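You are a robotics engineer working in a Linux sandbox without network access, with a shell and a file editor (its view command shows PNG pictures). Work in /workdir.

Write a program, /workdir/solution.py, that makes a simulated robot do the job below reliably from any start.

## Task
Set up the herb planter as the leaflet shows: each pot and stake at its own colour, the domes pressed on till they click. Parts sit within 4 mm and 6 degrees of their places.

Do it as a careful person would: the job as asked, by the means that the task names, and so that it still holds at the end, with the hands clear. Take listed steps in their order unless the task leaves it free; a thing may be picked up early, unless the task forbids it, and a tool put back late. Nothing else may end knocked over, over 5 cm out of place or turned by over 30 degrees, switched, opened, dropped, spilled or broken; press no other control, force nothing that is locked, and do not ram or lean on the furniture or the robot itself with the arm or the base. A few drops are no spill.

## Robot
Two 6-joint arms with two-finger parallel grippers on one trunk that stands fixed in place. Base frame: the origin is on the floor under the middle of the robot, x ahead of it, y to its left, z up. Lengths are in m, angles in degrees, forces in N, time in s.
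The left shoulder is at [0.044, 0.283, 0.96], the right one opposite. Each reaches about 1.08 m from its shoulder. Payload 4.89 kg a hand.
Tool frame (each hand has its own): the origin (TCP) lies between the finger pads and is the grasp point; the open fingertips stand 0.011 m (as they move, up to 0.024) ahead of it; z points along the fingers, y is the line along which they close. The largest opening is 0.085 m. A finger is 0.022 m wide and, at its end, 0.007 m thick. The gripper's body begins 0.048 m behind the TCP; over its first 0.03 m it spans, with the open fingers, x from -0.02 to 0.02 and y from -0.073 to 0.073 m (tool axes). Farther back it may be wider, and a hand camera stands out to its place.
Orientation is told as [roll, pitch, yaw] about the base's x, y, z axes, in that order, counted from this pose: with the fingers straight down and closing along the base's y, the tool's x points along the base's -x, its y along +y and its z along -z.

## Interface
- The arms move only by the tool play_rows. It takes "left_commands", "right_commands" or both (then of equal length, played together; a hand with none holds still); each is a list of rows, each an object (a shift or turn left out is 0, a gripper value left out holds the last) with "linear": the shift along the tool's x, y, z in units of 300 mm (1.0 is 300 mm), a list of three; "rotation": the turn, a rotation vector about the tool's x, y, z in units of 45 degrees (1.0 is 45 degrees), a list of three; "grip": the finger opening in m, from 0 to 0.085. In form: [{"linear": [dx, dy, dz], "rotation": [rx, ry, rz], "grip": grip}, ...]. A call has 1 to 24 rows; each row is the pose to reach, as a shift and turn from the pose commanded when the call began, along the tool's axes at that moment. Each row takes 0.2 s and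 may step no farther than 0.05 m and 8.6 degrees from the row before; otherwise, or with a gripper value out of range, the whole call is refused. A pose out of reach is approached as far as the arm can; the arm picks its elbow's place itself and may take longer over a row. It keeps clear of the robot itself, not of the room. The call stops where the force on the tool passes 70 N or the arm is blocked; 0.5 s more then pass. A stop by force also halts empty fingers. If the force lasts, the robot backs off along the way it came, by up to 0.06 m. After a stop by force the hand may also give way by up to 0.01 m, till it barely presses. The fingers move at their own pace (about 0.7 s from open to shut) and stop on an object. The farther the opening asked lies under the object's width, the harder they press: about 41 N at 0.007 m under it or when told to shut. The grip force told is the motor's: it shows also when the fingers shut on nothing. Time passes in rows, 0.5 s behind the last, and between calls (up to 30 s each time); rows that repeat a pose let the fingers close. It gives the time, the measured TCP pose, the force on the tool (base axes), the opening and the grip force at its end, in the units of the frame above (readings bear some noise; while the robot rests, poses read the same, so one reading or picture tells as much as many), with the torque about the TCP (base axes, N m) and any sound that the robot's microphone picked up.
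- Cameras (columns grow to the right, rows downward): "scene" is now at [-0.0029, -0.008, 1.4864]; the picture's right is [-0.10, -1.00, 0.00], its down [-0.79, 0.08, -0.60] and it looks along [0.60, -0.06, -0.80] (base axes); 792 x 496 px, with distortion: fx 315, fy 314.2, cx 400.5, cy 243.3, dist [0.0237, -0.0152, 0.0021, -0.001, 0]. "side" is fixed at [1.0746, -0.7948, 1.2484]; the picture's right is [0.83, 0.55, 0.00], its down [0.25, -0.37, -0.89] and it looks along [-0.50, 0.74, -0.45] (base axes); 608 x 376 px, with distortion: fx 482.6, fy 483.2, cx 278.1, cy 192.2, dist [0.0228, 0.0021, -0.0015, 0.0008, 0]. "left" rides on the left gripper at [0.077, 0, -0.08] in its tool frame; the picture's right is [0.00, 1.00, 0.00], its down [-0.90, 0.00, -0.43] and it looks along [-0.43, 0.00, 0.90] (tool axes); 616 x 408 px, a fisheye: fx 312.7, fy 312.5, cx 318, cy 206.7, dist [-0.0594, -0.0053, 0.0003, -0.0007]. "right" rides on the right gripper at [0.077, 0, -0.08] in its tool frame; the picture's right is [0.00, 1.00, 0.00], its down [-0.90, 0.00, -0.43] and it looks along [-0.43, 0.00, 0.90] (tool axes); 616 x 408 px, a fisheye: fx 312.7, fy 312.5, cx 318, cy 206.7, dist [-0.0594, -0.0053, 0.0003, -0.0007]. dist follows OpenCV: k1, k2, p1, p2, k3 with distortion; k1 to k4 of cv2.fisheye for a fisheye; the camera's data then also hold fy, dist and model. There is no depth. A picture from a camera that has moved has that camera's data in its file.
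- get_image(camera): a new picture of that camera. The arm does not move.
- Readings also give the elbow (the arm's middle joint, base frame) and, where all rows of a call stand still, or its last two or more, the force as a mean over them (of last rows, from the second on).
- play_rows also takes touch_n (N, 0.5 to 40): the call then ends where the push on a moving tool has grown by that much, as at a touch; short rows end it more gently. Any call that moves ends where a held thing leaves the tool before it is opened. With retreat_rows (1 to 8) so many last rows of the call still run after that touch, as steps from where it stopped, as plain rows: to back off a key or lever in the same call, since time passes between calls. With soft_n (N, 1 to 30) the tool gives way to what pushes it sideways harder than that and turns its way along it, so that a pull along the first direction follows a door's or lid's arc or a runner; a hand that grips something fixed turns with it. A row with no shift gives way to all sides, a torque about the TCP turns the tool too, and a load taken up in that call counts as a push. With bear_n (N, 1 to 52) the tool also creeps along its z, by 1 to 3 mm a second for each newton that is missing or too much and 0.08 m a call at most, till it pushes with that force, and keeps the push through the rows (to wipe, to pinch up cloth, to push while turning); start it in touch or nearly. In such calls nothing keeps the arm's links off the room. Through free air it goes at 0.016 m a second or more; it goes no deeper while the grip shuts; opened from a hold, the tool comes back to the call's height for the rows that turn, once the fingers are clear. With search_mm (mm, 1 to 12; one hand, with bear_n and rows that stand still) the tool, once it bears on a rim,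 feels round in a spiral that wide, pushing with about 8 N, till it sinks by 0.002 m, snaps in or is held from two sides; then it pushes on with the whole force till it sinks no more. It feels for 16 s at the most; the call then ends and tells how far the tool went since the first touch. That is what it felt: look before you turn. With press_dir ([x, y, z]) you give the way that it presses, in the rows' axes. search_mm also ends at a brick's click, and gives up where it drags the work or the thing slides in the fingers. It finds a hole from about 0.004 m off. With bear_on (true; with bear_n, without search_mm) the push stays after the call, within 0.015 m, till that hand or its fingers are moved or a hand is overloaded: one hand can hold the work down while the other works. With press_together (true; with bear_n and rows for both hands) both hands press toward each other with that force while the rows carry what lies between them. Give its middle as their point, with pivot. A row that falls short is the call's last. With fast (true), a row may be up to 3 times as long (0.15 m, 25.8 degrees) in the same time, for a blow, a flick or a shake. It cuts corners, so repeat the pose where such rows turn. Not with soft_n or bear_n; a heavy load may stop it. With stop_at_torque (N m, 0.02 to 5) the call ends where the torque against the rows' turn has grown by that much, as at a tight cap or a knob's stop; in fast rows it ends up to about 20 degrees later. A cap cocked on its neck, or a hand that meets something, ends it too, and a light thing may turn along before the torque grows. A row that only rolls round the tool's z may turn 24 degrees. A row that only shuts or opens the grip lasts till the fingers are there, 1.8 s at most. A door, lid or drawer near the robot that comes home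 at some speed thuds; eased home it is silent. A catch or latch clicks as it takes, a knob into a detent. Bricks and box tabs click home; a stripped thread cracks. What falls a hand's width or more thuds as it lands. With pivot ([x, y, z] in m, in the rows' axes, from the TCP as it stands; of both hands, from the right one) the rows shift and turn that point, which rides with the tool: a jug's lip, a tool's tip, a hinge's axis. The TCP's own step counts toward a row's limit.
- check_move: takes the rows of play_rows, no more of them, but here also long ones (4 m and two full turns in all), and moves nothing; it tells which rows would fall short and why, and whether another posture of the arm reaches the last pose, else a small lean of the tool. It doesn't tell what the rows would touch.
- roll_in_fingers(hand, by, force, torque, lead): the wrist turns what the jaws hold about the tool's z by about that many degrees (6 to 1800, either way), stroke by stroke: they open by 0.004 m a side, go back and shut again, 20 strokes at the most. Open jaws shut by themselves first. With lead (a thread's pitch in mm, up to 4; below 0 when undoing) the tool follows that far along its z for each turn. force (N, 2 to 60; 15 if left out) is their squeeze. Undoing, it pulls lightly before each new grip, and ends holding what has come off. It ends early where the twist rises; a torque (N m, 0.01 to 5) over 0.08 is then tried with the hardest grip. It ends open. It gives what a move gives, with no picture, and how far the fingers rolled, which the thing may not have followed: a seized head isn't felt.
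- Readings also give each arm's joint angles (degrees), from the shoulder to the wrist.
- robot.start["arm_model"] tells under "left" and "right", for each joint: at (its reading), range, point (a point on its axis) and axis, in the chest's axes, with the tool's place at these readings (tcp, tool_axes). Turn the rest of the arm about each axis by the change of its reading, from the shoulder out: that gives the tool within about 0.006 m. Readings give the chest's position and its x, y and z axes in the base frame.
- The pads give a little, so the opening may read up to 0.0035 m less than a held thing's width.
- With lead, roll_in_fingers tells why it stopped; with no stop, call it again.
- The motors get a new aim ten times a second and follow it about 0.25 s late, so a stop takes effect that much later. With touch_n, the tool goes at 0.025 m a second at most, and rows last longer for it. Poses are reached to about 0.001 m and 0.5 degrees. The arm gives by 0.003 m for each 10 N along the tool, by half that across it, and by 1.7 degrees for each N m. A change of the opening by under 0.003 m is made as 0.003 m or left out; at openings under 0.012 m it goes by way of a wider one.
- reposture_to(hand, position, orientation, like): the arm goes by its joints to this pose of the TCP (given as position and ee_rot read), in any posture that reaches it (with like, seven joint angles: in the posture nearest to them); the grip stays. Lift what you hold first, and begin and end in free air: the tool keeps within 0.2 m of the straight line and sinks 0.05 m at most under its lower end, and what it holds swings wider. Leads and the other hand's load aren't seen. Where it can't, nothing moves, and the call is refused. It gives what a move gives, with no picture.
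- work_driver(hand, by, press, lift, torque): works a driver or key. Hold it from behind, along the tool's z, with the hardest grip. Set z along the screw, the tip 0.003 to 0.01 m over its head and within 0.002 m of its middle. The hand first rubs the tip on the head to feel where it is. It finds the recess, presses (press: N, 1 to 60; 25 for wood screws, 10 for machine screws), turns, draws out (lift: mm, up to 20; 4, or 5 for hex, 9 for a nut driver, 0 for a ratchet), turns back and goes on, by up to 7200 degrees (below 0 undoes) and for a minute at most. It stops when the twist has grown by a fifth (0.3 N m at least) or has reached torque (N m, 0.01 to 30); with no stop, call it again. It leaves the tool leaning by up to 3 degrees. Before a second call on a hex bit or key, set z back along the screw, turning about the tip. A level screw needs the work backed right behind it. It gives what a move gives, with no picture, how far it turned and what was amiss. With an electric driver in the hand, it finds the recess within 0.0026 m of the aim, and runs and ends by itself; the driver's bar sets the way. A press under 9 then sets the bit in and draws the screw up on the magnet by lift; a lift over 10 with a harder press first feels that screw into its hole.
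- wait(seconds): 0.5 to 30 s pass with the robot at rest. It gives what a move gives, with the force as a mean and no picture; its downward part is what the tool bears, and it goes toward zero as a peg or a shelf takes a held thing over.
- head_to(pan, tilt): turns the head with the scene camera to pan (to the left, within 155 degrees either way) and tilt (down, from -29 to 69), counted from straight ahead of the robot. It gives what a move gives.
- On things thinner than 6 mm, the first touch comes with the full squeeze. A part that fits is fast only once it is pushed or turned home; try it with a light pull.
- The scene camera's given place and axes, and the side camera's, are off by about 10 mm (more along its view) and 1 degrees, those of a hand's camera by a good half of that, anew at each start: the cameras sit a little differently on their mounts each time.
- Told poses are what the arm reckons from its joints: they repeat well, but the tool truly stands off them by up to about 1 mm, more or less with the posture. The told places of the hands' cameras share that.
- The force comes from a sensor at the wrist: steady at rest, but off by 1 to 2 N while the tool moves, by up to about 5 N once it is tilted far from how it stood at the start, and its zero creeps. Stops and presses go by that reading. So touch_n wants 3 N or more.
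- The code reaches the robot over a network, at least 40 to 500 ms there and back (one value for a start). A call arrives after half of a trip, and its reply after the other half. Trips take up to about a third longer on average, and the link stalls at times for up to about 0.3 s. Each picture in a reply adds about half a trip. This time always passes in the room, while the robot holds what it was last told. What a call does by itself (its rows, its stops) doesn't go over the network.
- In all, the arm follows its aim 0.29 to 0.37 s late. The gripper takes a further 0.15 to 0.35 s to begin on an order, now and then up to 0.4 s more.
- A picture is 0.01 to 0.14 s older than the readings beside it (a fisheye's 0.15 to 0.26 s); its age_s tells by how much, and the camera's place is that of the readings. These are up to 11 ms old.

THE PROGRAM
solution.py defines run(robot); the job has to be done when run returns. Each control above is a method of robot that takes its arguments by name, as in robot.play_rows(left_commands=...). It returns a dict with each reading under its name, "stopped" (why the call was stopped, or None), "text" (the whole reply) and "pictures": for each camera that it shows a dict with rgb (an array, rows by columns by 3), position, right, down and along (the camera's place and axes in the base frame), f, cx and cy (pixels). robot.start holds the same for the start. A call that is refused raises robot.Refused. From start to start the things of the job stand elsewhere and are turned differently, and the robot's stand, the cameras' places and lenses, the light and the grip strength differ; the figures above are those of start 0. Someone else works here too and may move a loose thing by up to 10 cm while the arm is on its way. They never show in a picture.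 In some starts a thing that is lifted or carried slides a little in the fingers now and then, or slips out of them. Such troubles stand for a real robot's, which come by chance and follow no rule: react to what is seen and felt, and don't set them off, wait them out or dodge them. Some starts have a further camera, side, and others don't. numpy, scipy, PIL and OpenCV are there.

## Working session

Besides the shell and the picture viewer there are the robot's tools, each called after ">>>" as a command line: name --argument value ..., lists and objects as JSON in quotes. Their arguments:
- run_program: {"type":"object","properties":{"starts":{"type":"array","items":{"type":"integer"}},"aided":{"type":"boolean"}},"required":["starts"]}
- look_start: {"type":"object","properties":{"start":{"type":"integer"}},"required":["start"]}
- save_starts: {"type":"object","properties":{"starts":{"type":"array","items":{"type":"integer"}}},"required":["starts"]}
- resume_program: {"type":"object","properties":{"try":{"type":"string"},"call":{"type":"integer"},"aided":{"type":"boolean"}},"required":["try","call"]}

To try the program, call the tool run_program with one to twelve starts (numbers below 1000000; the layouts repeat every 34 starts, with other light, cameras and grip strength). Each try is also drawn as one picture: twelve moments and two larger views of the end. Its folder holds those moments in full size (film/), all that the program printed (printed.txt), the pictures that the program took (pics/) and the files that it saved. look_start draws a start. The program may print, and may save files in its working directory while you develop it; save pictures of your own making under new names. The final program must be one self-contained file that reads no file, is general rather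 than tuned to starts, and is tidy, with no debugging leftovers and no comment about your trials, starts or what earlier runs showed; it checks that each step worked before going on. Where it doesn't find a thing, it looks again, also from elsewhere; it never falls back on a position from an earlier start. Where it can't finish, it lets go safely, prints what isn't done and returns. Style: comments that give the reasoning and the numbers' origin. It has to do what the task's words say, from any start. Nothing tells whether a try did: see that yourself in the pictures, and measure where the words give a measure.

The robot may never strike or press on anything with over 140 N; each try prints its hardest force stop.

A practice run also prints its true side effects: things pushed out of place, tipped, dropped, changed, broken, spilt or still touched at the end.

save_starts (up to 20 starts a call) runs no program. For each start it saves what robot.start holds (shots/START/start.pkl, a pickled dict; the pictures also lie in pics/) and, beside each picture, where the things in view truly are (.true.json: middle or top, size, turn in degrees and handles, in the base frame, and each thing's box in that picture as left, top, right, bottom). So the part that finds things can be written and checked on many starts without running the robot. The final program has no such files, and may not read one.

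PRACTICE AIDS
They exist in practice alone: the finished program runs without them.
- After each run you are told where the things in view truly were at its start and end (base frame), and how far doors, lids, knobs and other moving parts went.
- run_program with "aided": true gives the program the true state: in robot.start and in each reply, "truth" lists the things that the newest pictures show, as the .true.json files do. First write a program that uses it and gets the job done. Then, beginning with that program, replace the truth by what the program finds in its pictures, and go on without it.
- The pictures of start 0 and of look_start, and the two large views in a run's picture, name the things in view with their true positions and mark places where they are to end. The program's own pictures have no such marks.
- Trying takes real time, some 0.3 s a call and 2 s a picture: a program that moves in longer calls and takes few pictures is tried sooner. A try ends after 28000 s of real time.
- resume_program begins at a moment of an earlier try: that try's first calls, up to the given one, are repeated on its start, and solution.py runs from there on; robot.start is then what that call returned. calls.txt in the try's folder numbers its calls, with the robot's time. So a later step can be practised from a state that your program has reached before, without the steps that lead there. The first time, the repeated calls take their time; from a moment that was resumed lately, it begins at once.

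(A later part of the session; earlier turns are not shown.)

>>> run_program --starts '[1,2,3,4,7,8,10,21,30,31,32,33]' --aided true

```text
start 1: the program ran to its end; ended at 770 s after 416 calls; force stops 0; side effects: none; picture: runs/027_start1/film.png
truly, at the start (base frame, m): pot deck middle [0.61, -0.09, 0.773], turned -45.0 degrees; basil seedling pot middle [0.511, 0.125, 0.786], turned -45.0 degrees; basil stake middle [0.612, 0.28, 0.779], turned -45.0 degrees; dill seedling pot middle [0.389, 0.12, 0.786], turned -45.0 degrees; dill stake middle [0.545, 0.212, 0.779], turned -45.0 degrees; thyme seedling pot middle [0.491, 0.238, 0.786], turned -44.0 degrees; thyme stake middle [0.646, 0.314, 0.779], turned -45.0 degrees; cress seedling pot middle [0.448, 0.061, 0.786], turned -45.0 degrees; cress stake middle [0.578, 0.246, 0.779], turned -45.0 degrees; water gauge middle [0.896, -0.118, 0.795], turned -45.0 degrees; lamp mast middle [0.983, -0.135, 0.766], turned -45.0 degrees; grow lamp middle [0.814, 0.114, 0.768], turned -45.0 degrees; clear dome middle [0.845, -0.172, 0.774], turned 67.0 degrees; clear dome middle [0.795, -0.34, 0.774], turned 59.0 degrees; clear dome middle [0.884, -0.248, 0.774], turned -45.0 degrees; clear dome middle [0.742, -0.269, 0.774], turned -66.0 degrees
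truly, at the end (base frame, m): pot deck middle [0.705, 0.003, 0.821], turned -45.0 degrees; basil seedling pot middle [0.635, 0.085, 0.816], turned -51.0 degrees; basil stake middle [0.605, 0.057, 0.815], turned -45.0 degrees; dill seedling pot middle [0.678, 0.042, 0.816], turned -113.0 degrees; dill stake middle [0.649, 0.012, 0.815], turned -45.0 degrees; thyme seedling pot middle [0.741, -0.022, 0.816], turned -102.0 degrees; thyme stake middle [0.713, -0.052, 0.815], turned -46.0 degrees; cress seedling pot middle [0.786, -0.067, 0.816], turned -90.0 degrees; cress stake middle [0.757, -0.097, 0.815], turned -45.0 degrees; water gauge middle [0.784, -0.117, 0.806], turned 70.0 degrees; lamp mast middle [0.748, 0.048, 0.881], turned 135.0 degrees; grow lamp middle [0.724, 0.024, 0.967], turned -45.0 degrees; clear dome middle [0.678, 0.042, 0.845], turned 64.0 degrees; clear dome middle [0.635, 0.085, 0.845], turned 84.0 degrees; clear dome middle [0.741, -0.022, 0.845], turned -54.0 degrees; clear dome middle [0.786, -0.067, 0.845], turned -83.0 degrees
The planter is set up.
real 1954s cpu 92s shots 83

start 2: the program ran to its end; ended at 914 s after 455 calls; force stops 0; side effects: none; picture: runs/027_start2/film.png
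truly, at the start (base frame, m): pot deck middle [0.575, -0.125, 0.773], turned -45.0 degrees; basil seedling pot middle [0.476, 0.09, 0.786], turned -45.0 degrees; basil stake middle [0.577, 0.245, 0.779], turned -45.0 degrees; dill seedling pot middle [0.354, 0.085, 0.786], turned -45.0 degrees; dill stake middle [0.509, 0.177, 0.779], turned -45.0 degrees; thyme seedling pot middle [0.412, 0.141, 0.786], turned -45.0 degrees; thyme stake middle [0.611, 0.278, 0.779], turned -45.0 degrees; cress seedling pot middle [0.401, 0.001, 0.786], turned 76.0 degrees; cress stake middle [0.543, 0.211, 0.779], turned -45.0 degrees; water gauge middle [0.861, -0.154, 0.795], turned -45.0 degrees; lamp mast middle [0.947, -0.17, 0.766], turned -45.0 degrees; grow lamp middle [0.779, 0.079, 0.768], turned -45.0 degrees; clear dome middle [0.819, -0.214, 0.774], turned 53.0 degrees; clear dome middle [0.774, -0.373, 0.774], turned 120.0 degrees; clear dome middle [0.848, -0.283, 0.774], turned -45.0 degrees; clear dome middle [0.75, -0.26, 0.774], turned 32.0 degrees
truly, at the end (base frame, m): pot deck middle [0.668, -0.031, 0.821], turned -45.0 degrees; basil seedling pot middle [0.598, 0.051, 0.816], turned -51.0 degrees; basil stake middle [0.568, 0.022, 0.815], turned -45.0 degrees; dill seedling pot middle [0.642, 0.006, 0.816], turned -111.0 degrees; dill stake middle [0.613, -0.023, 0.815], turned -45.0 degrees; thyme seedling pot middle [0.706, -0.058, 0.816], turned -110.0 degrees; thyme stake middle [0.677, -0.087, 0.815], turned -45.0 degrees; cress seedling pot middle [0.751, -0.103, 0.816], turned 33.0 degrees; cress stake middle [0.721, -0.131, 0.815], turned -45.0 degrees; water gauge middle [0.747, -0.151, 0.806], turned 69.0 degrees; lamp mast middle [0.713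, 0.012, 0.881], turned 135.0 degrees; grow lamp middle [0.689, -0.012, 0.967], turned -45.0 degrees; clear dome middle [0.598, 0.051, 0.845], turned 151.0 degrees; clear dome middle [0.642, 0.006, 0.845], turned 114.0 degrees; clear dome middle [0.706, -0.058, 0.845], turned -51.0 degrees; clear dome middle [0.751, -0.103, 0.845], turned 16.0 degrees
The planter is set up.
real 2257s cpu 96s shots 86

start 3: the program ran to its end; ended at 773 s after 393 calls; force stops 0; side effects: none; picture: runs/027_start3/film.png
truly, at the start (base frame, m): pot deck middle [0.575, -0.125, 0.773], turned -45.0 degrees; basil seedling pot middle [0.475, 0.107, 0.786], turned 132.0 degrees; basil stake middle [0.577, 0.245, 0.779], turned -45.0 degrees; dill seedling pot middle [0.354, 0.085, 0.786], turned -45.0 degrees; dill stake middle [0.509, 0.177, 0.779], turned -45.0 degrees; thyme seedling pot middle [0.428, 0.166, 0.786], turned -128.0 degrees; thyme stake middle [0.611, 0.278, 0.779], turned -45.0 degrees; cress seedling pot middle [0.384, 0.005, 0.786], turned -67.0 degrees; cress stake middle [0.543, 0.211, 0.779], turned -45.0 degrees; water gauge middle [0.861, -0.154, 0.795], turned -45.0 degrees; lamp mast middle [0.947, -0.17, 0.766], turned -45.0 degrees; grow lamp middle [0.779, 0.079, 0.768], turned -45.0 degrees; clear dome middle [0.79, -0.24, 0.774], turned 134.0 degrees; clear dome middle [0.774, -0.42, 0.769], turned 71.0 degrees; clear dome middle [0.85, -0.313, 0.774], turned 34.0 degrees; clear dome middle [0.726, -0.288, 0.774], turned -45.0 degrees
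truly, at the end (base frame, m): pot deck middle [0.669, -0.031, 0.821], turned -45.0 degrees; basil seedling pot middle [0.599, 0.051, 0.816], turned 127.0 degrees; basil stake middle [0.569, 0.023, 0.815], turned -45.0 degrees; dill seedling pot middle [0.643, 0.007, 0.816], turned -110.0 degrees; dill stake middle [0.614, -0.022, 0.815], turned -45.0 degrees; thyme seedling pot middle [0.706, -0.057, 0.816], turned 167.0 degrees; thyme stake middle [0.677, -0.087, 0.815], turned -45.0 degrees; cress seedling pot middle [0.751, -0.102, 0.816], turned -111.0 degrees; cress stake middle [0.721, -0.131, 0.815], turned -45.0 degrees; water gauge middle [0.748, -0.151, 0.806], turned 68.0 degrees; lamp mast middle [0.713, 0.012, 0.881], turned 135.0 degrees; grow lamp middle [0.689, -0.011, 0.967], turned -45.0 degrees; clear dome middle [0.706, -0.057, 0.845], turned 128.0 degrees; clear dome middle [0.599, 0.051, 0.845], turned 137.0 degrees; clear dome middle [0.643, 0.007, 0.845], turned 19.0 degrees; clear dome middle [0.751, -0.102, 0.845], turned -61.0 degrees
The planter is set up.
real 1971s cpu 98s shots 82

start 4: the program ran to its end; ended at 809 s after 395 calls; force stops 0; side effects: none; picture: runs/027_start4/film.png
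truly, at the start (base frame, m): pot deck middle [0.575, -0.125, 0.773], turned -45.0 degrees; basil seedling pot middle [0.489, 0.076, 0.786], turned 40.0 degrees; basil stake middle [0.577, 0.245, 0.779], turned -45.0 degrees; dill seedling pot middle [0.383, 0.126, 0.786], turned 66.0 degrees; dill stake middle [0.509, 0.177, 0.779], turned -45.0 degrees; thyme seedling pot middle [0.446, 0.206, 0.786], turned -74.0 degrees; thyme stake middle [0.611, 0.278, 0.779], turned -45.0 degrees; cress seedling pot middle [0.412, 0.026, 0.786], turned -45.0 degrees; cress stake middle [0.543, 0.211, 0.779], turned -45.0 degrees; water gauge middle [0.861, -0.154, 0.795], turned -45.0 degrees; lamp mast middle [0.947, -0.17, 0.766], turned -45.0 degrees; grow lamp middle [0.73, 0.154, 0.768], turned -42.0 degrees; clear dome middle [0.794, -0.202, 0.774], turned -65.0 degrees; clear dome middle [0.784, -0.369, 0.774], turned -89.0 degrees; clear dome middle [0.83, -0.29, 0.774], turned 71.0 degrees; clear dome middle [0.715, -0.272, 0.774], turned 81.0 degrees
truly, at the end (base frame, m): pot deck middle [0.669, -0.032, 0.821], turned -45.0 degrees; basil seedling pot middle [0.598, 0.051, 0.816], turned 56.0 degrees; basil stake middle [0.569, 0.022, 0.815], turned -45.0 degrees; dill seedling pot middle [0.643, 0.006, 0.816], turned -2.0 degrees; dill stake middle [0.614, -0.023, 0.815], turned -45.0 degrees; thyme seedling pot middle [0.707, -0.058, 0.816], turned -138.0 degrees; thyme stake middle [0.678, -0.087, 0.815], turned -44.0 degrees; cress seedling pot middle [0.751, -0.102, 0.816], turned -91.0 degrees; cress stake middle [0.722, -0.131, 0.815], turned -45.0 degrees; water gauge middle [0.749, -0.151, 0.806], turned 72.0 degrees; lamp mast middle [0.713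, 0.012, 0.881], turned 135.0 degrees; grow lamp middle [0.689, -0.012, 0.967], turned -45.0 degrees; clear dome middle [0.598, 0.051, 0.845], turned 9.0 degrees; clear dome middle [0.707, -0.058, 0.845], turned -85.0 degrees; clear dome middle [0.643, 0.006, 0.845], turned 57.0 degrees; clear dome middle [0.751, -0.102, 0.845], turned 66.0 degrees
The planter is set up.
real 2002s cpu 94s shots 81

start 7: the program ran to its end; ended at 737 s after 410 calls; force stops 0; side effects: none; picture: runs/027_start7/film.png
truly, at the start (base frame, m): pot deck middle [0.575, -0.125, 0.773], turned -45.0 degrees; basil seedling pot middle [0.487, 0.105, 0.786], turned -96.0 degrees; basil stake middle [0.577, 0.245, 0.779], turned -45.0 degrees; dill seedling pot middle [0.381, 0.128, 0.786], turned 179.0 degrees; dill stake middle [0.509, 0.177, 0.779], turned -45.0 degrees; thyme seedling pot middle [0.446, 0.205, 0.786], turned -137.0 degrees; thyme stake middle [0.611, 0.278, 0.779], turned -45.0 degrees; cress seedling pot middle [0.427, 0.018, 0.786], turned -49.0 degrees; cress stake middle [0.543, 0.211, 0.779], turned -45.0 degrees; water gauge middle [0.861, -0.154, 0.795], turned -45.0 degrees; lamp mast middle [0.947, -0.17, 0.766], turned -45.0 degrees; grow lamp middle [0.779, 0.079, 0.768], turned -45.0 degrees; clear dome middle [0.79, -0.224, 0.774], turned -45.0 degrees; clear dome middle [0.795, -0.414, 0.769], turned 38.0 degrees; clear dome middle [0.867, -0.329, 0.772], turned -124.0 degrees; clear dome middle [0.726, -0.288, 0.774], turned -45.0 degrees
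truly, at the end (base frame, m): pot deck middle [0.669, -0.032, 0.821], turned -45.0 degrees; basil seedling pot middle [0.599, 0.051, 0.816], turned -100.0 degrees; basil stake middle [0.569, 0.022, 0.815], turned -45.0 degrees; dill seedling pot middle [0.643, 0.006, 0.816], turned 112.0 degrees; dill stake middle [0.614, -0.023, 0.815], turned -45.0 degrees; thyme seedling pot middle [0.707, -0.058, 0.816], turned 157.0 degrees; thyme stake middle [0.677, -0.087, 0.815], turned -46.0 degrees; cress seedling pot middle [0.751, -0.102, 0.816], turned -85.0 degrees; cress stake middle [0.722, -0.131, 0.815], turned -45.0 degrees; water gauge middle [0.748, -0.151, 0.806], turned 70.0 degrees; lamp mast middle [0.713, 0.012, 0.881], turned 135.0 degrees; grow lamp middle [0.689, -0.012, 0.967], turned -45.0 degrees; clear dome middle [0.707, -0.058, 0.845], turned -61.0 degrees; clear dome middle [0.599, 0.051, 0.845], turned 94.0 degrees; clear dome middle [0.643, 0.006, 0.845], turned -128.0 degrees; clear dome middle [0.751, -0.102, 0.845], turned -50.0 degrees
The planter is set up.
real 1919s cpu 95s shots 83

start 8: the program ran to its end; ended at 781 s after 423 calls; force stops 0; side effects: none; picture: runs/027_start8/film.png
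truly, at the start (base frame, m): pot deck middle [0.575, -0.125, 0.773], turned -45.0 degrees; basil seedling pot middle [0.476, 0.09, 0.786], turned -45.0 degrees; basil stake middle [0.577, 0.245, 0.779], turned -45.0 degrees; dill seedling pot middle [0.354, 0.085, 0.786], turned -45.0 degrees; dill stake middle [0.509, 0.177, 0.779], turned -45.0 degrees; thyme seedling pot middle [0.408, 0.135, 0.786], turned 31.0 degrees; thyme stake middle [0.611, 0.278, 0.779], turned -45.0 degrees; cress seedling pot middle [0.444, 0.025, 0.786], turned 54.0 degrees; cress stake middle [0.543, 0.211, 0.779], turned -45.0 degrees; water gauge middle [0.861, -0.154, 0.795], turned -45.0 degrees; lamp mast middle [0.947, -0.17, 0.766], turned -45.0 degrees; grow lamp middle [0.779, 0.079, 0.768], turned -45.0 degrees; clear dome middle [0.79, -0.224, 0.774], turned -45.0 degrees; clear dome middle [0.844, -0.402, 0.763], turned -63.0 degrees; clear dome middle [0.856, -0.295, 0.774], turned -65.0 degrees; clear dome middle [0.742, -0.27, 0.774], turned -45.0 degrees
truly, at the end (base frame, m): pot deck middle [0.669, -0.032, 0.821], turned -45.0 degrees; basil seedling pot middle [0.598, 0.05, 0.816], turned -50.0 degrees; basil stake middle [0.57, 0.021, 0.815], turned -45.0 degrees; dill seedling pot middle [0.643, 0.006, 0.816], turned -111.0 degrees; dill stake middle [0.615, -0.024, 0.815], turned -45.0 degrees; thyme seedling pot middle [0.705, -0.059, 0.816], turned -34.0 degrees; thyme stake middle [0.678, -0.087, 0.815], turned -45.0 degrees; cress seedling pot middle [0.751, -0.103, 0.816], turned 9.0 degrees; cress stake middle [0.722, -0.132, 0.815], turned -45.0 degrees; water gauge middle [0.749, -0.152, 0.806], turned 70.0 degrees; lamp mast middle [0.712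, 0.012, 0.881], turned 135.0 degrees; grow lamp middle [0.689, -0.011, 0.967], turned -45.0 degrees; clear dome middle [0.598, 0.05, 0.845], turned -100.0 degrees; clear dome middle [0.751, -0.103, 0.845], turned -69.0 degrees; clear dome middle [0.643, 0.006, 0.845], turned -69.0 degrees; clear dome middle [0.705, -0.059, 0.845], turned -57.0 degrees
The planter is set up.
real 1961s cpu 96s shots 85

start 10: the program ran to its end; ended at 870 s after 393 calls; force stops 0; side effects: none; picture: runs/027_start10/film.png
truly, at the start (base frame, m): pot deck middle [0.575, -0.125, 0.773], turned -45.0 degrees; basil seedling pot middle [0.494, 0.088, 0.786], turned -59.0 degrees; basil stake middle [0.577, 0.245, 0.779], turned -45.0 degrees; dill seedling pot middle [0.354, 0.085, 0.786], turned -45.0 degrees; dill stake middle [0.509, 0.177, 0.779], turned -45.0 degrees; thyme seedling pot middle [0.428, 0.187, 0.786], turned -26.0 degrees; thyme stake middle [0.611, 0.279, 0.779], turned -45.0 degrees; cress seedling pot middle [0.384, -0.002, 0.786], turned -97.0 degrees; cress stake middle [0.543, 0.211, 0.779], turned -45.0 degrees; water gauge middle [0.861, -0.153, 0.795], turned -45.0 degrees; lamp mast middle [0.948, -0.17, 0.766], turned -45.0 degrees; grow lamp middle [0.779, 0.079, 0.768], turned -45.0 degrees; clear dome middle [0.824, -0.211, 0.774], turned -137.0 degrees; clear dome middle [0.844, -0.405, 0.763], turned 11.0 degrees; clear dome middle [0.867, -0.308, 0.774], turned -107.0 degrees; clear dome middle [0.687, -0.301, 0.774], turned 43.0 degrees
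truly, at the end (base frame, m): pot deck middle [0.669, -0.031, 0.821], turned -45.0 degrees; basil seedling pot middle [0.597, 0.051, 0.816], turned -24.0 degrees; basil stake middle [0.569, 0.023, 0.815], turned -45.0 degrees; dill seedling pot middle [0.643, 0.006, 0.816], turned -113.0 degrees; dill stake middle [0.614, -0.022, 0.815], turned -45.0 degrees; thyme seedling pot middle [0.707, -0.057, 0.816], turned -91.0 degrees; thyme stake middle [0.678, -0.086, 0.815], turned -45.0 degrees; cress seedling pot middle [0.751, -0.102, 0.816], turned -143.0 degrees; cress stake middle [0.722, -0.13, 0.815], turned -45.0 degrees; water gauge middle [0.748, -0.15, 0.806], turned 70.0 degrees; lamp mast middle [0.713, 0.012, 0.881], turned 135.0 degrees; grow lamp middle [0.689, -0.011, 0.967], turned -45.0 degrees; clear dome middle [0.707, -0.057, 0.845], turned -152.0 degrees; clear dome middle [0.751, -0.102, 0.845], turned 6.0 degrees; clear dome middle [0.643, 0.006, 0.845], turned -110.0 degrees; clear dome middle [0.597, 0.051, 0.845], turned 61.0 degrees
The planter is set up.
real 2070s cpu 89s shots 80

start 21: the program ran to its end; ended at 1684 s after 688 calls; force stops 0; side effects: none; picture: runs/027_start21/film.png
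truly, at the start (base frame, m): pot deck middle [0.575, -0.125, 0.773], turned -45.0 degrees; basil seedling pot middle [0.476, 0.09, 0.786], turned -45.0 degrees; basil stake middle [0.577, 0.245, 0.779], turned -45.0 degrees; dill seedling pot middle [0.354, 0.085, 0.786], turned -45.0 degrees; dill stake middle [0.509, 0.177, 0.779], turned -45.0 degrees; thyme seedling pot middle [0.417, 0.148, 0.786], turned -45.0 degrees; thyme stake middle [0.611, 0.278, 0.779], turned -45.0 degrees; cress seedling pot middle [0.412, 0.026, 0.786], turned -45.0 degrees; cress stake middle [0.543, 0.211, 0.779], turned -45.0 degrees; water gauge middle [0.861, -0.154, 0.795], turned -45.0 degrees; lamp mast middle [0.947, -0.17, 0.766], turned -45.0 degrees; grow lamp middle [0.779, 0.079, 0.768], turned -45.0 degrees; clear dome middle [0.79, -0.224, 0.774], turned -45.0 degrees; clear dome middle [0.776, -0.419, 0.769], turned 28.0 degrees; clear dome middle [0.867, -0.311, 0.774], turned -25.0 degrees; clear dome middle [0.711, -0.301, 0.774], turned 28.0 degrees
truly, at the end (base frame, m): pot deck middle [0.668, -0.036, 0.821], turned -46.0 degrees; basil seedling pot middle [0.599, 0.047, 0.816], turned -50.0 degrees; basil stake middle [0.57, 0.018, 0.815], turned -46.0 degrees; dill seedling pot middle [0.643, 0.002, 0.816], turned -111.0 degrees; dill stake middle [0.613, -0.027, 0.815], turned -46.0 degrees; thyme seedling pot middle [0.706, -0.062, 0.816], turned -115.0 degrees; thyme stake middle [0.676, -0.092, 0.815], turned -46.0 degrees; cress seedling pot middle [0.75, -0.108, 0.816], turned -86.0 degrees; cress stake middle [0.72, -0.136, 0.815], turned -46.0 degrees; water gauge middle [0.746, -0.157, 0.806], turned 69.0 degrees; lamp mast middle [0.88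, -0.187, 0.758], turned 99.0 degrees; grow lamp middle [0.779, 0.074, 0.768], turned -46.0 degrees; clear dome middle [0.706, -0.062, 0.845], turned -42.0 degrees; clear dome middle [0.599, 0.047, 0.845], turned 61.0 degrees; clear dome middle [0.643, 0.002, 0.845], turned -32.0 degrees; clear dome middle [0.75, -0.108, 0.845], turned 25.0 degrees
the dome for the red pot isn't where it was seen
the part slipped out of the fingers
no grasp reaches the mast
no grasp reaches the mast
no grasp reaches the mast
no grasp reaches the mast
no grasp reaches the mast
no grasp reaches the mast
no grasp reaches the mast
no grasp reaches the mast
no grasp reaches the mast
no grasp reaches the mast
giving up on the mast
Not done: mast, lamp
real 3481s cpu 361s shots 137

start 30: the program ran to its end; ended at 781 s after 412 calls; force stops 0; side effects: none; picture: runs/027_start30/film.png
truly, at the start (base frame, m): pot deck middle [0.575, -0.125, 0.773], turned -45.0 degrees; basil seedling pot middle [0.467, 0.114, 0.786], turned -131.0 degrees; basil stake middle [0.577, 0.245, 0.779], turned -45.0 degrees; dill seedling pot middle [0.361, 0.109, 0.786], turned 29.0 degrees; dill stake middle [0.509, 0.177, 0.779], turned -45.0 degrees; thyme seedling pot middle [0.421, 0.183, 0.786], turned 133.0 degrees; thyme stake middle [0.611, 0.278, 0.779], turned -45.0 degrees; cress seedling pot middle [0.412, 0.026, 0.786], turned -45.0 degrees; cress stake middle [0.543, 0.211, 0.779], turned -45.0 degrees; water gauge middle [0.861, -0.154, 0.795], turned -45.0 degrees; lamp mast middle [0.947, -0.17, 0.766], turned -45.0 degrees; grow lamp middle [0.779, 0.079, 0.768], turned -45.0 degrees; clear dome middle [0.805, -0.192, 0.774], turned -122.0 degrees;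 clear dome middle [0.785, -0.426, 0.769], turned -10.0 degrees; clear dome middle [0.829, -0.295, 0.774], turned 55.0 degrees; clear dome middle [0.726, -0.288, 0.774], turned -45.0 degrees
truly, at the end (base frame, m): pot deck middle [0.669, -0.032, 0.821], turned -45.0 degrees; basil seedling pot middle [0.599, 0.05, 0.816], turned -136.0 degrees; basil stake middle [0.569, 0.021, 0.815], turned -45.0 degrees; dill seedling pot middle [0.643, 0.006, 0.816], turned -36.0 degrees; dill stake middle [0.614, -0.024, 0.815], turned -46.0 degrees; thyme seedling pot middle [0.706, -0.058, 0.816], turned 69.0 degrees; thyme stake middle [0.678, -0.087, 0.815], turned -46.0 degrees; cress seedling pot middle [0.751, -0.103, 0.816], turned -89.0 degrees; cress stake middle [0.722, -0.132, 0.815], turned -45.0 degrees; water gauge middle [0.749, -0.152, 0.806], turned 71.0 degrees; lamp mast middle [0.712, 0.012, 0.881], turned 135.0 degrees; grow lamp middle [0.689, -0.011, 0.967], turned -45.0 degrees; clear dome middle [0.599, 0.05, 0.845], turned -7.0 degrees; clear dome middle [0.643, 0.006, 0.845], turned 15.0 degrees; clear dome middle [0.706, -0.058, 0.845], turned 50.0 degrees; clear dome middle [0.751, -0.103, 0.845], turned -71.0 degrees
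the dome for the green pot isn't where it was seen
The planter is set up.
real 1992s cpu 111s shots 87

start 31: the program ran to its end; ended at 929 s after 462 calls; force stops 0; side effects: none; picture: runs/027_start31/film.png
truly, at the start (base frame, m): pot deck middle [0.646, -0.055, 0.773], turned -45.0 degrees; basil seedling pot middle [0.545, 0.172, 0.786], turned 22.0 degrees; basil stake middle [0.648, 0.315, 0.779], turned -45.0 degrees; dill seedling pot middle [0.424, 0.155, 0.786], turned -45.0 degrees; dill stake middle [0.58, 0.247, 0.779], turned -45.0 degrees; thyme seedling pot middle [0.488, 0.219, 0.786], turned -45.0 degrees; thyme stake middle [0.682, 0.349, 0.779], turned -45.0 degrees; cress seedling pot middle [0.495, 0.097, 0.786], turned -106.0 degrees; cress stake middle [0.614, 0.281, 0.779], turned -45.0 degrees; water gauge middle [0.931, -0.083, 0.795], turned -45.0 degrees; lamp mast middle [1.018, -0.099, 0.766], turned -45.0 degrees; grow lamp middle [0.85, 0.149, 0.768], turned -45.0 degrees; clear dome middle [0.869, -0.161, 0.774], turned -55.0 degrees; clear dome middle [0.865, -0.371, 0.763], turned -112.0 degrees; clear dome middle [1.002, -0.305, 0.763], turned 98.0 degrees; clear dome middle [0.798, -0.279, 0.774], turned -81.0 degrees
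truly, at the end (base frame, m): pot deck middle [0.739, 0.04, 0.821], turned -45.0 degrees; basil seedling pot middle [0.669, 0.122, 0.816], turned 15.0 degrees; basil stake middle [0.639, 0.093, 0.815], turned -45.0 degrees; dill seedling pot middle [0.713, 0.077, 0.816], turned -110.0 degrees; dill stake middle [0.684, 0.048, 0.815], turned -45.0 degrees; thyme seedling pot middle [0.777, 0.014, 0.816], turned -109.0 degrees; thyme stake middle [0.748, -0.016, 0.815], turned -45.0 degrees; cress seedling pot middle [0.821, -0.031, 0.816], turned -140.0 degrees; cress stake middle [0.792, -0.06, 0.815], turned -45.0 degrees; water gauge middle [0.819, -0.079, 0.806], turned 63.0 degrees; lamp mast middle [0.783, 0.083, 0.881], turned 135.0 degrees; grow lamp middle [0.759, 0.06, 0.967], turned -45.0 degrees; clear dome middle [0.777, 0.014, 0.845], turned -68.0 degrees; clear dome middle [0.713, 0.077, 0.845], turned -117.0 degrees; clear dome middle [0.821, -0.031, 0.845], turned -15.0 degrees; clear dome middle [0.669, 0.122, 0.845], turned -35.0 degrees
the dome for the red pot isn't where it was seen
The planter is set up.
real 2208s cpu 134s shots 93

start 32: the program ran to its end; ended at 856 s after 411 calls; force stops 0; side effects: none; picture: runs/027_start32/film.png
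truly, at the start (base frame, m): pot deck middle [0.61, -0.09, 0.773], turned -45.0 degrees; basil seedling pot middle [0.519, 0.11, 0.786], turned -147.0 degrees; basil stake middle [0.612, 0.28, 0.779], turned -45.0 degrees; dill seedling pot middle [0.359, 0.087, 0.786], turned 28.0 degrees; dill stake middle [0.545, 0.212, 0.779], turned -45.0 degrees; thyme seedling pot middle [0.453, 0.184, 0.786], turned -45.0 degrees; thyme stake middle [0.646, 0.314, 0.779], turned -45.0 degrees; cress seedling pot middle [0.443, 0.037, 0.786], turned 89.0 degrees; cress stake middle [0.578, 0.246, 0.779], turned -45.0 degrees; water gauge middle [0.896, -0.118, 0.795], turned -45.0 degrees; lamp mast middle [0.983, -0.135, 0.766], turned -45.0 degrees; grow lamp middle [0.814, 0.114, 0.768], turned -45.0 degrees; clear dome middle [0.855, -0.185, 0.774], turned -61.0 degrees; clear dome middle [0.85, -0.405, 0.763], turned -128.0 degrees; clear dome middle [0.897, -0.283, 0.774], turned -117.0 degrees; clear dome middle [0.768, -0.236, 0.774], turned -148.0 degrees
truly, at the end (base frame, m): pot deck middle [0.704, 0.004, 0.821], turned -45.0 degrees; basil seedling pot middle [0.634, 0.086, 0.816], turned -123.0 degrees; basil stake middle [0.605, 0.057, 0.815], turned -45.0 degrees; dill seedling pot middle [0.679, 0.042, 0.816], turned -36.0 degrees; dill stake middle [0.649, 0.013, 0.815], turned -45.0 degrees; thyme seedling pot middle [0.742, -0.022, 0.816], turned -110.0 degrees; thyme stake middle [0.713, -0.051, 0.815], turned -45.0 degrees; cress seedling pot middle [0.786, -0.067, 0.816], turned 43.0 degrees; cress stake middle [0.757, -0.095, 0.815], turned -45.0 degrees; water gauge middle [0.784, -0.116, 0.806], turned 71.0 degrees; lamp mast middle [0.748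, 0.047, 0.881], turned 135.0 degrees; grow lamp middle [0.724, 0.024, 0.967], turned -45.0 degrees; clear dome middle [0.742, -0.022, 0.845], turned -75.0 degrees; clear dome middle [0.634, 0.086, 0.845], turned -73.0 degrees; clear dome middle [0.679, 0.042, 0.845], turned -132.0 degrees; clear dome middle [0.786, -0.067, 0.845], turned -164.0 degrees
The planter is set up.
real 2112s cpu 98s shots 84

start 33: the program ran to its end; ended at 814 s after 394 calls; force stops 0; side effects: none; picture: runs/027_start33/film.png
truly, at the start (base frame, m): pot deck middle [0.575, -0.125, 0.773], turned -45.0 degrees; basil seedling pot middle [0.446, 0.045, 0.786], turned 140.0 degrees; basil stake middle [0.577, 0.245, 0.779], turned -45.0 degrees; dill seedling pot middle [0.354, 0.085, 0.786], turned -45.0 degrees; dill stake middle [0.509, 0.177, 0.779], turned -45.0 degrees; thyme seedling pot middle [0.414, 0.168, 0.786], turned -139.0 degrees; thyme stake middle [0.611, 0.279, 0.779], turned -45.0 degrees; cress seedling pot middle [0.399, -0.013, 0.786], turned -137.0 degrees; cress stake middle [0.543, 0.211, 0.779], turned -45.0 degrees; water gauge middle [0.861, -0.153, 0.795], turned -45.0 degrees; lamp mast middle [0.948, -0.17, 0.766], turned -45.0 degrees; grow lamp middle [0.779, 0.079, 0.768], turned -45.0 degrees; clear dome middle [0.806, -0.206, 0.774], turned 127.0 degrees; clear dome middle [0.824, -0.38, 0.77], turned -100.0 degrees; clear dome middle [0.849, -0.283, 0.774], turned -45.0 degrees; clear dome middle [0.687, -0.306, 0.774], turned 10.0 degrees
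truly, at the end (base frame, m): pot deck middle [0.669, -0.032, 0.821], turned -45.0 degrees; basil seedling pot middle [0.599, 0.05, 0.816], turned 136.0 degrees; basil stake middle [0.569, 0.022, 0.815], turned -45.0 degrees; dill seedling pot middle [0.644, 0.006, 0.816], turned -110.0 degrees; dill stake middle [0.614, -0.023, 0.815], turned -45.0 degrees; thyme seedling pot middle [0.707, -0.058, 0.816], turned 156.0 degrees; thyme stake middle [0.677, -0.087, 0.815], turned -45.0 degrees; cress seedling pot middle [0.752, -0.103, 0.816], turned 178.0 degrees; cress stake middle [0.721, -0.131, 0.815], turned -45.0 degrees; water gauge middle [0.748, -0.152, 0.806], turned 71.0 degrees; lamp mast middle [0.712, 0.012, 0.881], turned 135.0 degrees; grow lamp middle [0.689, -0.011, 0.967], turned -45.0 degrees; clear dome middle [0.707, -0.058, 0.845], turned 133.0 degrees; clear dome middle [0.644, 0.006, 0.845], turned -106.0 degrees; clear dome middle [0.752, -0.103, 0.845], turned -59.0 degrees; clear dome middle [0.599, 0.05, 0.845], turned 58.0 degrees
The planter is set up.
real 2037s cpu 95s shots 80
```

```bash
cd /workdir; grep -v candidate runs/027_start21/log.txt | grep -v "stock\|searching\|base\|hover2" | grep -n "mast\|MOVED\|PRINT\|TEXT" | cut -c1-220 | head -70
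```

```text
17:[84 152s p24] found mast [295.4 132.1 766.4] t90.2 y179.6 q0.58 sh0.57 L179 [47 77 46]  ERR[ 0.2 -0.2  0.1] t90 y-0
22:[94 199s p25] MOVED pot deck [  1.0   1.0 773.0] -> [  1.0 134.0 844.0] t1 y-0
25:[99 207s p26] MOVED pot deck [  1.0 134.0 844.0] -> [  2.0 133.0 821.0] t0 y-0
30:[109 224s p28] MOVED basil seedling pot [-221.0   83.0  786.0] -> [-107.0  141.0  865.0] t0 y-5
33:[114 233s p29] MOVED basil seedling pot [-107.0  141.0  865.0] -> [-107.0  142.0  816.0] t0 y-4
38:[124 250s p31] MOVED dill seedling pot [-304.0   -6.0  786.0] -> [-44.0 142.0 866.0] t1 y-65
42:[130 261s p32] MOVED dill seedling pot [-44.0 142.0 866.0] -> [-44.0 142.0 816.0] t0 y-66
47:[141 282s p34] MOVED thyme seedling pot [-304.0   83.0  786.0] -> [ 46.0 142.0 865.0] t1 y-68
52:[148 294s p35] MOVED thyme seedling pot [ 46.0 142.0 865.0] -> [ 46.0 141.0 816.0] t0 y-69
57:[158 313s p37] MOVED cress seedling pot [-221.0   -7.0  786.0] -> [111.0 142.0 864.0] t1 y-41
62:[165 325s p38] MOVED cress seedling pot [111.0 142.0 864.0] -> [110.0 143.0 816.0] t0 y-40
67:[176 347s p40] MOVED clear dome [351.0 -65.0 769.0] -> [-107.0  144.0  887.0] t0 y107
70:[181 355s p41] MOVED clear dome [-107.0  144.0  887.0] -> [-106.0  142.0  846.0] t0 y107
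73:[185 363s p42] TEXT ['heard: snap']
78:[196 385s p43] MOVED clear dome [-106.0  142.0  846.0] -> [-43.0 140.0 887.0] t0 y14
81:[201 393s p44] MOVED clear dome [-43.0 140.0 887.0] -> [-106.0  142.0  845.0] t0 y107
82:[201 393s p44] MOVED clear dome [339.0  76.0 774.0] -> [-44.0 142.0 846.0] t0 y14
85:[205 401s p45] TEXT ['heard: snap']
90:[216 422s p46] MOVED clear dome [-44.0 142.0 846.0] -> [ 46.0 141.0 888.0] t0 y3
91:[216 422s p46] MOVED clear dome [223.0  83.0 774.0] -> [-44.0 142.0 845.0] t0 y14
94:[221 430s p47] MOVED clear dome [ 46.0 141.0 888.0] -> [ 47.0 142.0 846.0] t0 y3
97:[225 438s p48] TEXT ['heard: snap']
100:[229 445s p48] MOVED clear dome [221.0 -27.0 774.0] -> [296.0   6.0 774.0] t0 y72
102:[229 445s p49] PRINT the dome for the red pot isn't where it was seen
109:[251 497s p54] MOVED clear dome [ 47.0 142.0 846.0] -> [111.0 142.0 888.0] t0 y71
112:[256 506s p55] MOVED clear dome [111.0 142.0 888.0] -> [ 47.0 142.0 845.0] t0 y3
113:[256 506s p55] MOVED clear dome [296.0   6.0 774.0] -> [111.0 142.0 846.0] t0 y71
116:[260 514s p56] TEXT ['heard: snap']
121:[271 533s p57] MOVED basil stake [-259.0  264.0  779.0] -> [-107.0  102.0  857.0] t1 y-0
124:[275 538s p58] MOVED basil stake [-107.0  102.0  857.0] -> [-106.0  100.0  853.0] t0 y-0
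127:[280 547s p59] MOVED basil stake [-106.0  100.0  853.0] -> [-106.0  101.0  815.0] t0 y-0
132:[290 564s p61] MOVED dill stake [-259.0  168.0  779.0] -> [-44.0 100.0 853.0] t0 y-0
139:[308 588s p63] MOVED dill stake [-44.0 100.0 853.0] -> [-44.0 101.0 815.0] t0 y-0
144:[318 607s p65] MOVED thyme stake [-258.0  312.0  779.0] -> [ 48.0 100.0 858.0] t0 y-0
147:[323 613s p66] MOVED thyme stake [ 48.0 100.0 858.0] -> [ 47.0 101.0 853.0] t1 y-0
151:[335 630s p67] MOVED thyme stake [ 47.0 101.0 853.0] -> [ 47.0 101.0 815.0] t0 y-0
156:[345 649s p69] MOVED cress stake [-259.0  216.0  779.0] -> [110.0  99.0 857.0] t1 y-1
159:[350 658s p70] MOVED cress stake [110.0  99.0 857.0] -> [110.0 102.0 815.0] t0 y-0
164:[361 681s p72] MOVED water gauge [224.0 183.0 795.0] -> [142.0 104.0 875.0] t0 y115
167:[365 686s p73] MOVED water gauge [142.0 104.0 875.0] -> [144.0 105.0 870.0] t1 y115
171:[376 704s p74] MOVED water gauge [144.0 105.0 870.0] -> [143.0 105.0 806.0] t0 y114
173:[376 704s p75] plan mast cost 16.7 right [295.7 183.7 779.7] r[ 35.0  35.0 -85.0] -> [  1.5 184.4 928.9] r[ 35.0 -35.0  85.0] 
174:[381 720s p76] hover mast [296.3 133.2 765.3] t90.2 y179.9 q0.51 sh0.49 L74 [51]  ERR[-0.1  0.2 -1.0] t90 y-0
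175:[385 728s p76] gripped mast [296.1 184.6 779.1] r[ 35.0  35.0 -85.0] F [-0.2  0.2  1.3] op 22.1 
176:[387 732s p76] TEXT ['stopped in row 13 (right hand): the held thing left the tool; the commanded pose is now the measured one']
177:[389 736s p76] PRINT the part slipped out of the fingers
178:[389 736s p76] trouble mast
179:[394 751s p76] MOVED lamp mast [296.0 232.0 766.0] -> [261.0 181.0 758.0] t90 y173
202:[448 866s p92] found mast [248.3  81.4 757.3] t90.0 y173.0 q0.51 sh0.50 L233 [53 60 35 51]  ERR[ 0.0 -0.7 -0.7] t90 y173
207:[463 919s p96] found mast [246.5  81.3 761.4] t90.1 y-6.9 q0.56 sh0.55 L303 [49 63 49 61]  ERR[-1.9 -0.8  3.3] t90 y173
208:[466 945s p96] drag mast True [-0.5 -0.9  0.0] [939.5 -85.0 777.6] [2.4 0.5 2.0]
209:[469 954s p96] PRINT no grasp reaches the mast
210:[469 954s p96] trouble mast
215:[487 1000s p100] found mast [294.2 273.9 757.8] t90.1 y161.8 q0.48 sh0.48 L304 [45 39 55 50]  ERR[ 0.3 -0.4 -0.4] t90 y162
216:[490 1027s p100] drag mast True [-0.5 -0.9  0.0] [937.5 -95.1 777.3] [2.0 0.3 1.7]
217:[493 1036s p100] PRINT no grasp reaches the mast
218:[493 1036s p100] trouble mast
223:[509 1074s p104] found mast [220.8  87.6 760.8] t89.6 y-24.2 q0.50 sh0.49 L303 [46 58 50 42]  ERR[-1.6 -0.1  3.5] t90 y156
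224:[512 1098s p104] drag mast True [-0.5 -0.9  0.0] [933.4 -98.5 777.3] [1.9 1.0 2.1]
225:[515 1107s p104] PRINT no grasp reaches the mast
226:[515 1107s p104] trouble mast
231:[533 1153s p108] found mast [217.1  88.7 757.7] t90.0 y-26.5 q0.49 sh0.49 L303 [45 58 45 47]  ERR[-0.2 -0.4 -0.2] t90 y154
232:[536 1179s p108] drag mast True [-0.5 -0.9  0.0] [ 932.2 -101.9  777.5] [2.3 0.4 2.0]
233:[538 1186s p108] PRINT no grasp reaches the mast
234:[538 1186s p108] trouble mast
239:[556 1232s p112] found mast [211.2  91.1 761.0] t89.8 y-29.4 q0.47 sh0.46 L303 [40 50 46 48]  ERR[-1.2  0.5  3.4] t90 y151
240:[559 1257s p112] drag mast True [-0.5 -0.9  0.0] [ 932.0 -104.3  777.2] [1.7 0.2 2.0]
241:[562 1265s p112] PRINT no grasp reaches the mast
242:[562 1265s p112] trouble mast
243:[567 1281s p112] MOVED pot deck [  2.0 133.0 821.0] -> [  4.0 130.0 821.0] t0 y-1
```

View /workdir/runs/027_start21/film.png

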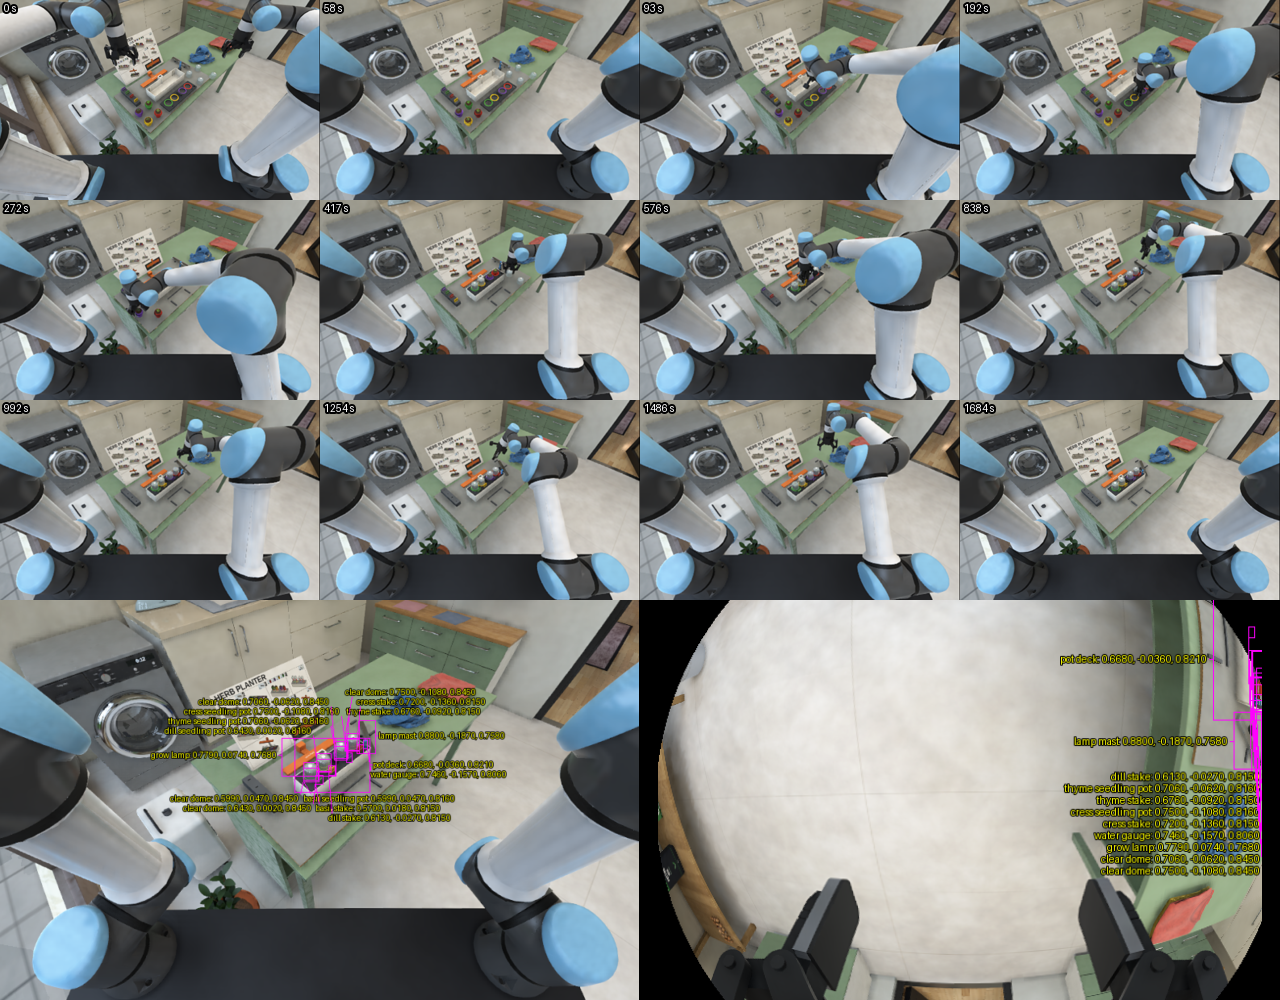

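```bash
cd /workdir; cat t21.py t26.py; python t21.py 027_start21 76 77 78 79 80 93 95 99 103; grep -n "mast" runs/027_start21/log.txt | sed -n 1,200p | grep "p8[04]\]" | cut -c1-170 | head -30
```

```text
from dev import *
import sys
run=sys.argv[1]; 
tile([cv2.imread(f'runs/{run}/s{int(i):03d}.png') for i in sys.argv[2:]],'v/a.png',2)
# offline planner from a logged state, following stopovers
from dev import *
import sys
d=load(sys.argv[1]); j=fakejob(d); P={p.name:p for p in j.parts}
first=[e for e in d['events'] if e['what']=='plan'][0]; ev=[e for e in d['events'] if e['what']=='trouble'][-1]
j.board=ev['board']; j.kit=first['poses']['tank']; K=ev['K']
j.holders=[first['poses'][p.name] for p in j.parts if p.holder]
j.spots=[apply(first['poses'][p.name],p.shape.centre)[:2] for p in j.parts if 0 in p.stands and first['poses'][p.name] is not None and abs(first['poses'][p.name][2,3]-j.board)<3]
for n,T in ev['poses'].items(): P[n].pose=T
Arm.can=lambda *a:True; Job.park=lambda *a:None
part=P[ev['part']]
for _ in range(4):
    t=time.time(); pl=j.plan(part); j.active=pl.arm
    part.pose=pl.place@inv(pl.grasp.tool)
    print(pl.arm.side,round(pl.cost,1),'lean',angle(pl.pick[:3,2],-Z).round(),angle(pl.place[:3,2],-Z).round(),'->',show(part.pose,K),pl.final,f'{time.time()-t:.1f}s')
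    if pl.final: break
437:[407 780s p80] candidate mast [-37.2 143.1 770.0] t92.6 y80.5 q0.00 sh0.00 L0 [0 0 0] score 0.00 ERR[-199.2  -54.8    7.5] t90 y173
438:[407 780s p80] candidate mast [ 19.6 151.0 758.0] t85.8 y73.8 q0.07 sh0.07 L68 [4 7 5 8] score 0.07 ERR[-145.2  -58.5    7.2] t90 y173
439:[407 780s p80] candidate mast [  96.7 -154.5  754.4] t83.4 y132.7 q0.08 sh0.07 L28 [8] score 0.07 ERR[ -90.8 -268.5    7.8] t90 y173
440:[407 780s p80] candidate mast [ 151.8 -107.4  757.0] t84.6 y136.5 q0.07 sh0.06 L48 [6] score 0.06 ERR[ -40.1 -216.6    8.4] t90 y173
441:[407 780s p80] candidate mast [186.5 -69.4 764.6] t88.3 y133.2 q0.06 sh0.06 L153 [4 6 6] score 0.06 ERR[  -1.0 -182.6    9.5] t90 y173
442:[407 780s p80] candidate mast [ 28.8  -3.9 760.3] t86.9 y156.9 q0.07 sh0.06 L40 [6 3 9] score 0.06 ERR[-192.7  -93.4    7.8] t90 y173
443:[407 780s p80] candidate mast [168.5 192.6 812.7] t89.9 y-90.2 q0.50 sh0.49 L198 [36 64 44 41] score 0.49 ERR[-192.0   12.0   54.8] t90 y173
444:[407 780s p80] candidate mast [207.2 371.7 760.1] t90.0 y89.2 q0.49 sh0.48 L98 [80 33 30] score 0.48 ERR[-153.3  191.8    2.2] t90 y173
445:[407 780s p80] candidate mast [ 32.4 197.6 805.1] t47.1 y-156.3 q0.21 sh0.21 L152 [25 16 21] score 0.21 ERR[-164.6  -20.4  115.2] t90 y173
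446:[407 780s p80] candidate mast [154.2 146.1 880.8] t109.3 y62.4 q0.24 sh0.24 L159 [26 19 27] score 0.24 ERR[-197.8  -12.2   89.7] t90 y173
447:[407 780s p80] candidate mast [ 15.8 215.5 789.7] t72.4 y49.0 q0.25 sh0.25 L245 [26 19 17 45] score 0.25 ERR[-152.0   12.0   61.9] t90 y173
448:[407 780s p80] candidate mast [167.2 185.5 831.0] t93.5 y-96.7 q0.31 sh0.30 L218 [35 17 20 68] score 0.30 ERR[-193.0    9.1   66.8] t90 y173
449:[407 780s p80] candidate mast [ 78.6 267.0 863.0] t117.2 y-97.7 q0.27 sh0.26 L197 [ 8 23 45 40] score 0.26 ERR[-126.2  154.9   59.3] t90 y173
450:[407 780s p80] candidate mast [-39.9 233.5 757.4] t71.0 y-81.9 q0.26 sh0.26 L142 [51 14 15 51] score 0.26 ERR[-208.8   28.8   32.0] t90 y173
451:[407 780s p80] candidate mast [214.0 354.4 776.3] t96.4 y75.8 q0.36 sh0.35 L116 [29 34 43] score 0.35 ERR[-144.6  189.3    7.2] t90 y173
452:[407 780s p80] candidate mast [152.5 110.3 810.7] t54.3 y-54.9 q0.21 sh0.21 L193 [15 19 26 21] score 0.21 ERR[-134.9    5.6  111.0] t90 y173
453:[407 780s p80] candidate mast [ 91.8 217.8 904.8] t132.4 y-169.5 q0.32 sh0.31 L89 [18 47 31] score 0.31 ERR[-232.0   -1.7   79.5] t90 y173
454:[407 780s p80] candidate mast [ 35.1 297.4 842.8] t112.7 y90.4 q0.36 sh0.35 L136 [19 56 34] score 0.35 ERR[-153.4  173.7   46.3] t90 y173
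455:[407 780s p80] candidate mast [200.9 117.1 925.7] t115.5 y-148.2 q0.25 sh0.24 L138 [33 13 27] score 0.24 ERR[-144.3  -33.1  124.6] t90 y173
456:[407 780s p80] candidate mast [123.7 244.0 934.4] t144.2 y-118.8 q0.16 sh0.16 L149 [11 17 19 17] score 0.16 ERR[-162.6   10.1   95.2] t90 y173
457:[407 780s p80] candidate mast [125.4 303.8 917.6] t142.1 y-90.9 q0.28 sh0.27 L128 [15 43 17] score 0.27 ERR[-108.9  178.0   80.7] t90 y173
458:[407 780s p80] candidate mast [ 21.1 238.7 843.9] t104.9 y-140.3 q0.18 sh0.18 L130 [18 15  9 24] score 0.18 ERR[-176.0  -15.6   60.2] t90 y173
459:[407 780s p80] candidate mast [ 17.5 185.5 781.8] t11.5 y0.1 q0.24 sh0.23 L48 [22 26] score 0.23 ERR[-259.6   15.1  121.8] t90 y173
469:[423 826s p84] candidate mast [-49.7 143.2 765.6] t90.0 y81.0 q0.00 sh0.00 L0 [0 0 0] score 0.00 ERR[-211.5  -53.9    7.6] t90 y173
470:[423 826s p84] candidate mast [ 21.6 148.1 765.0] t89.0 y72.3 q0.07 sh0.07 L68 [6 6 8 7] score 0.07 ERR[-143.7  -63.8    8.7] t90 y173
471:[423 826s p84] candidate mast [  95.9 -154.9  765.5] t90.0 y133.1 q0.09 sh0.09 L29 [9] score 0.09 ERR[ -91.6 -268.0    7.5] t90 y173
472:[423 826s p84] candidate mast [ 150.9 -107.7  761.0] t87.1 y136.8 q0.06 sh0.06 L47 [5] score 0.06 ERR[ -41.1 -216.5    8.1] t90 y173
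473:[423 826s p84] candidate mast [ 39.3  79.6 759.7] t87.5 y145.0 q0.09 sh0.09 L99 [ 2  9 12  8] score 0.09 ERR[-163.9  -20.0    5.9] t90 y173
474:[423 826s p84] candidate mast [ 25.5  -4.1 762.1] t87.3 y156.9 q0.06 sh0.06 L41 [6 3 8] score 0.06 ERR[-195.9  -93.6    8.8] t90 y173
475:[423 826s p84] candidate mast [-49.1 195.2 816.0] t90.2 y-90.1 q0.57 sh0.56 L172 [40 74 50] score 0.56 ERR[-209.6   13.0   57.6] t90 y173
```

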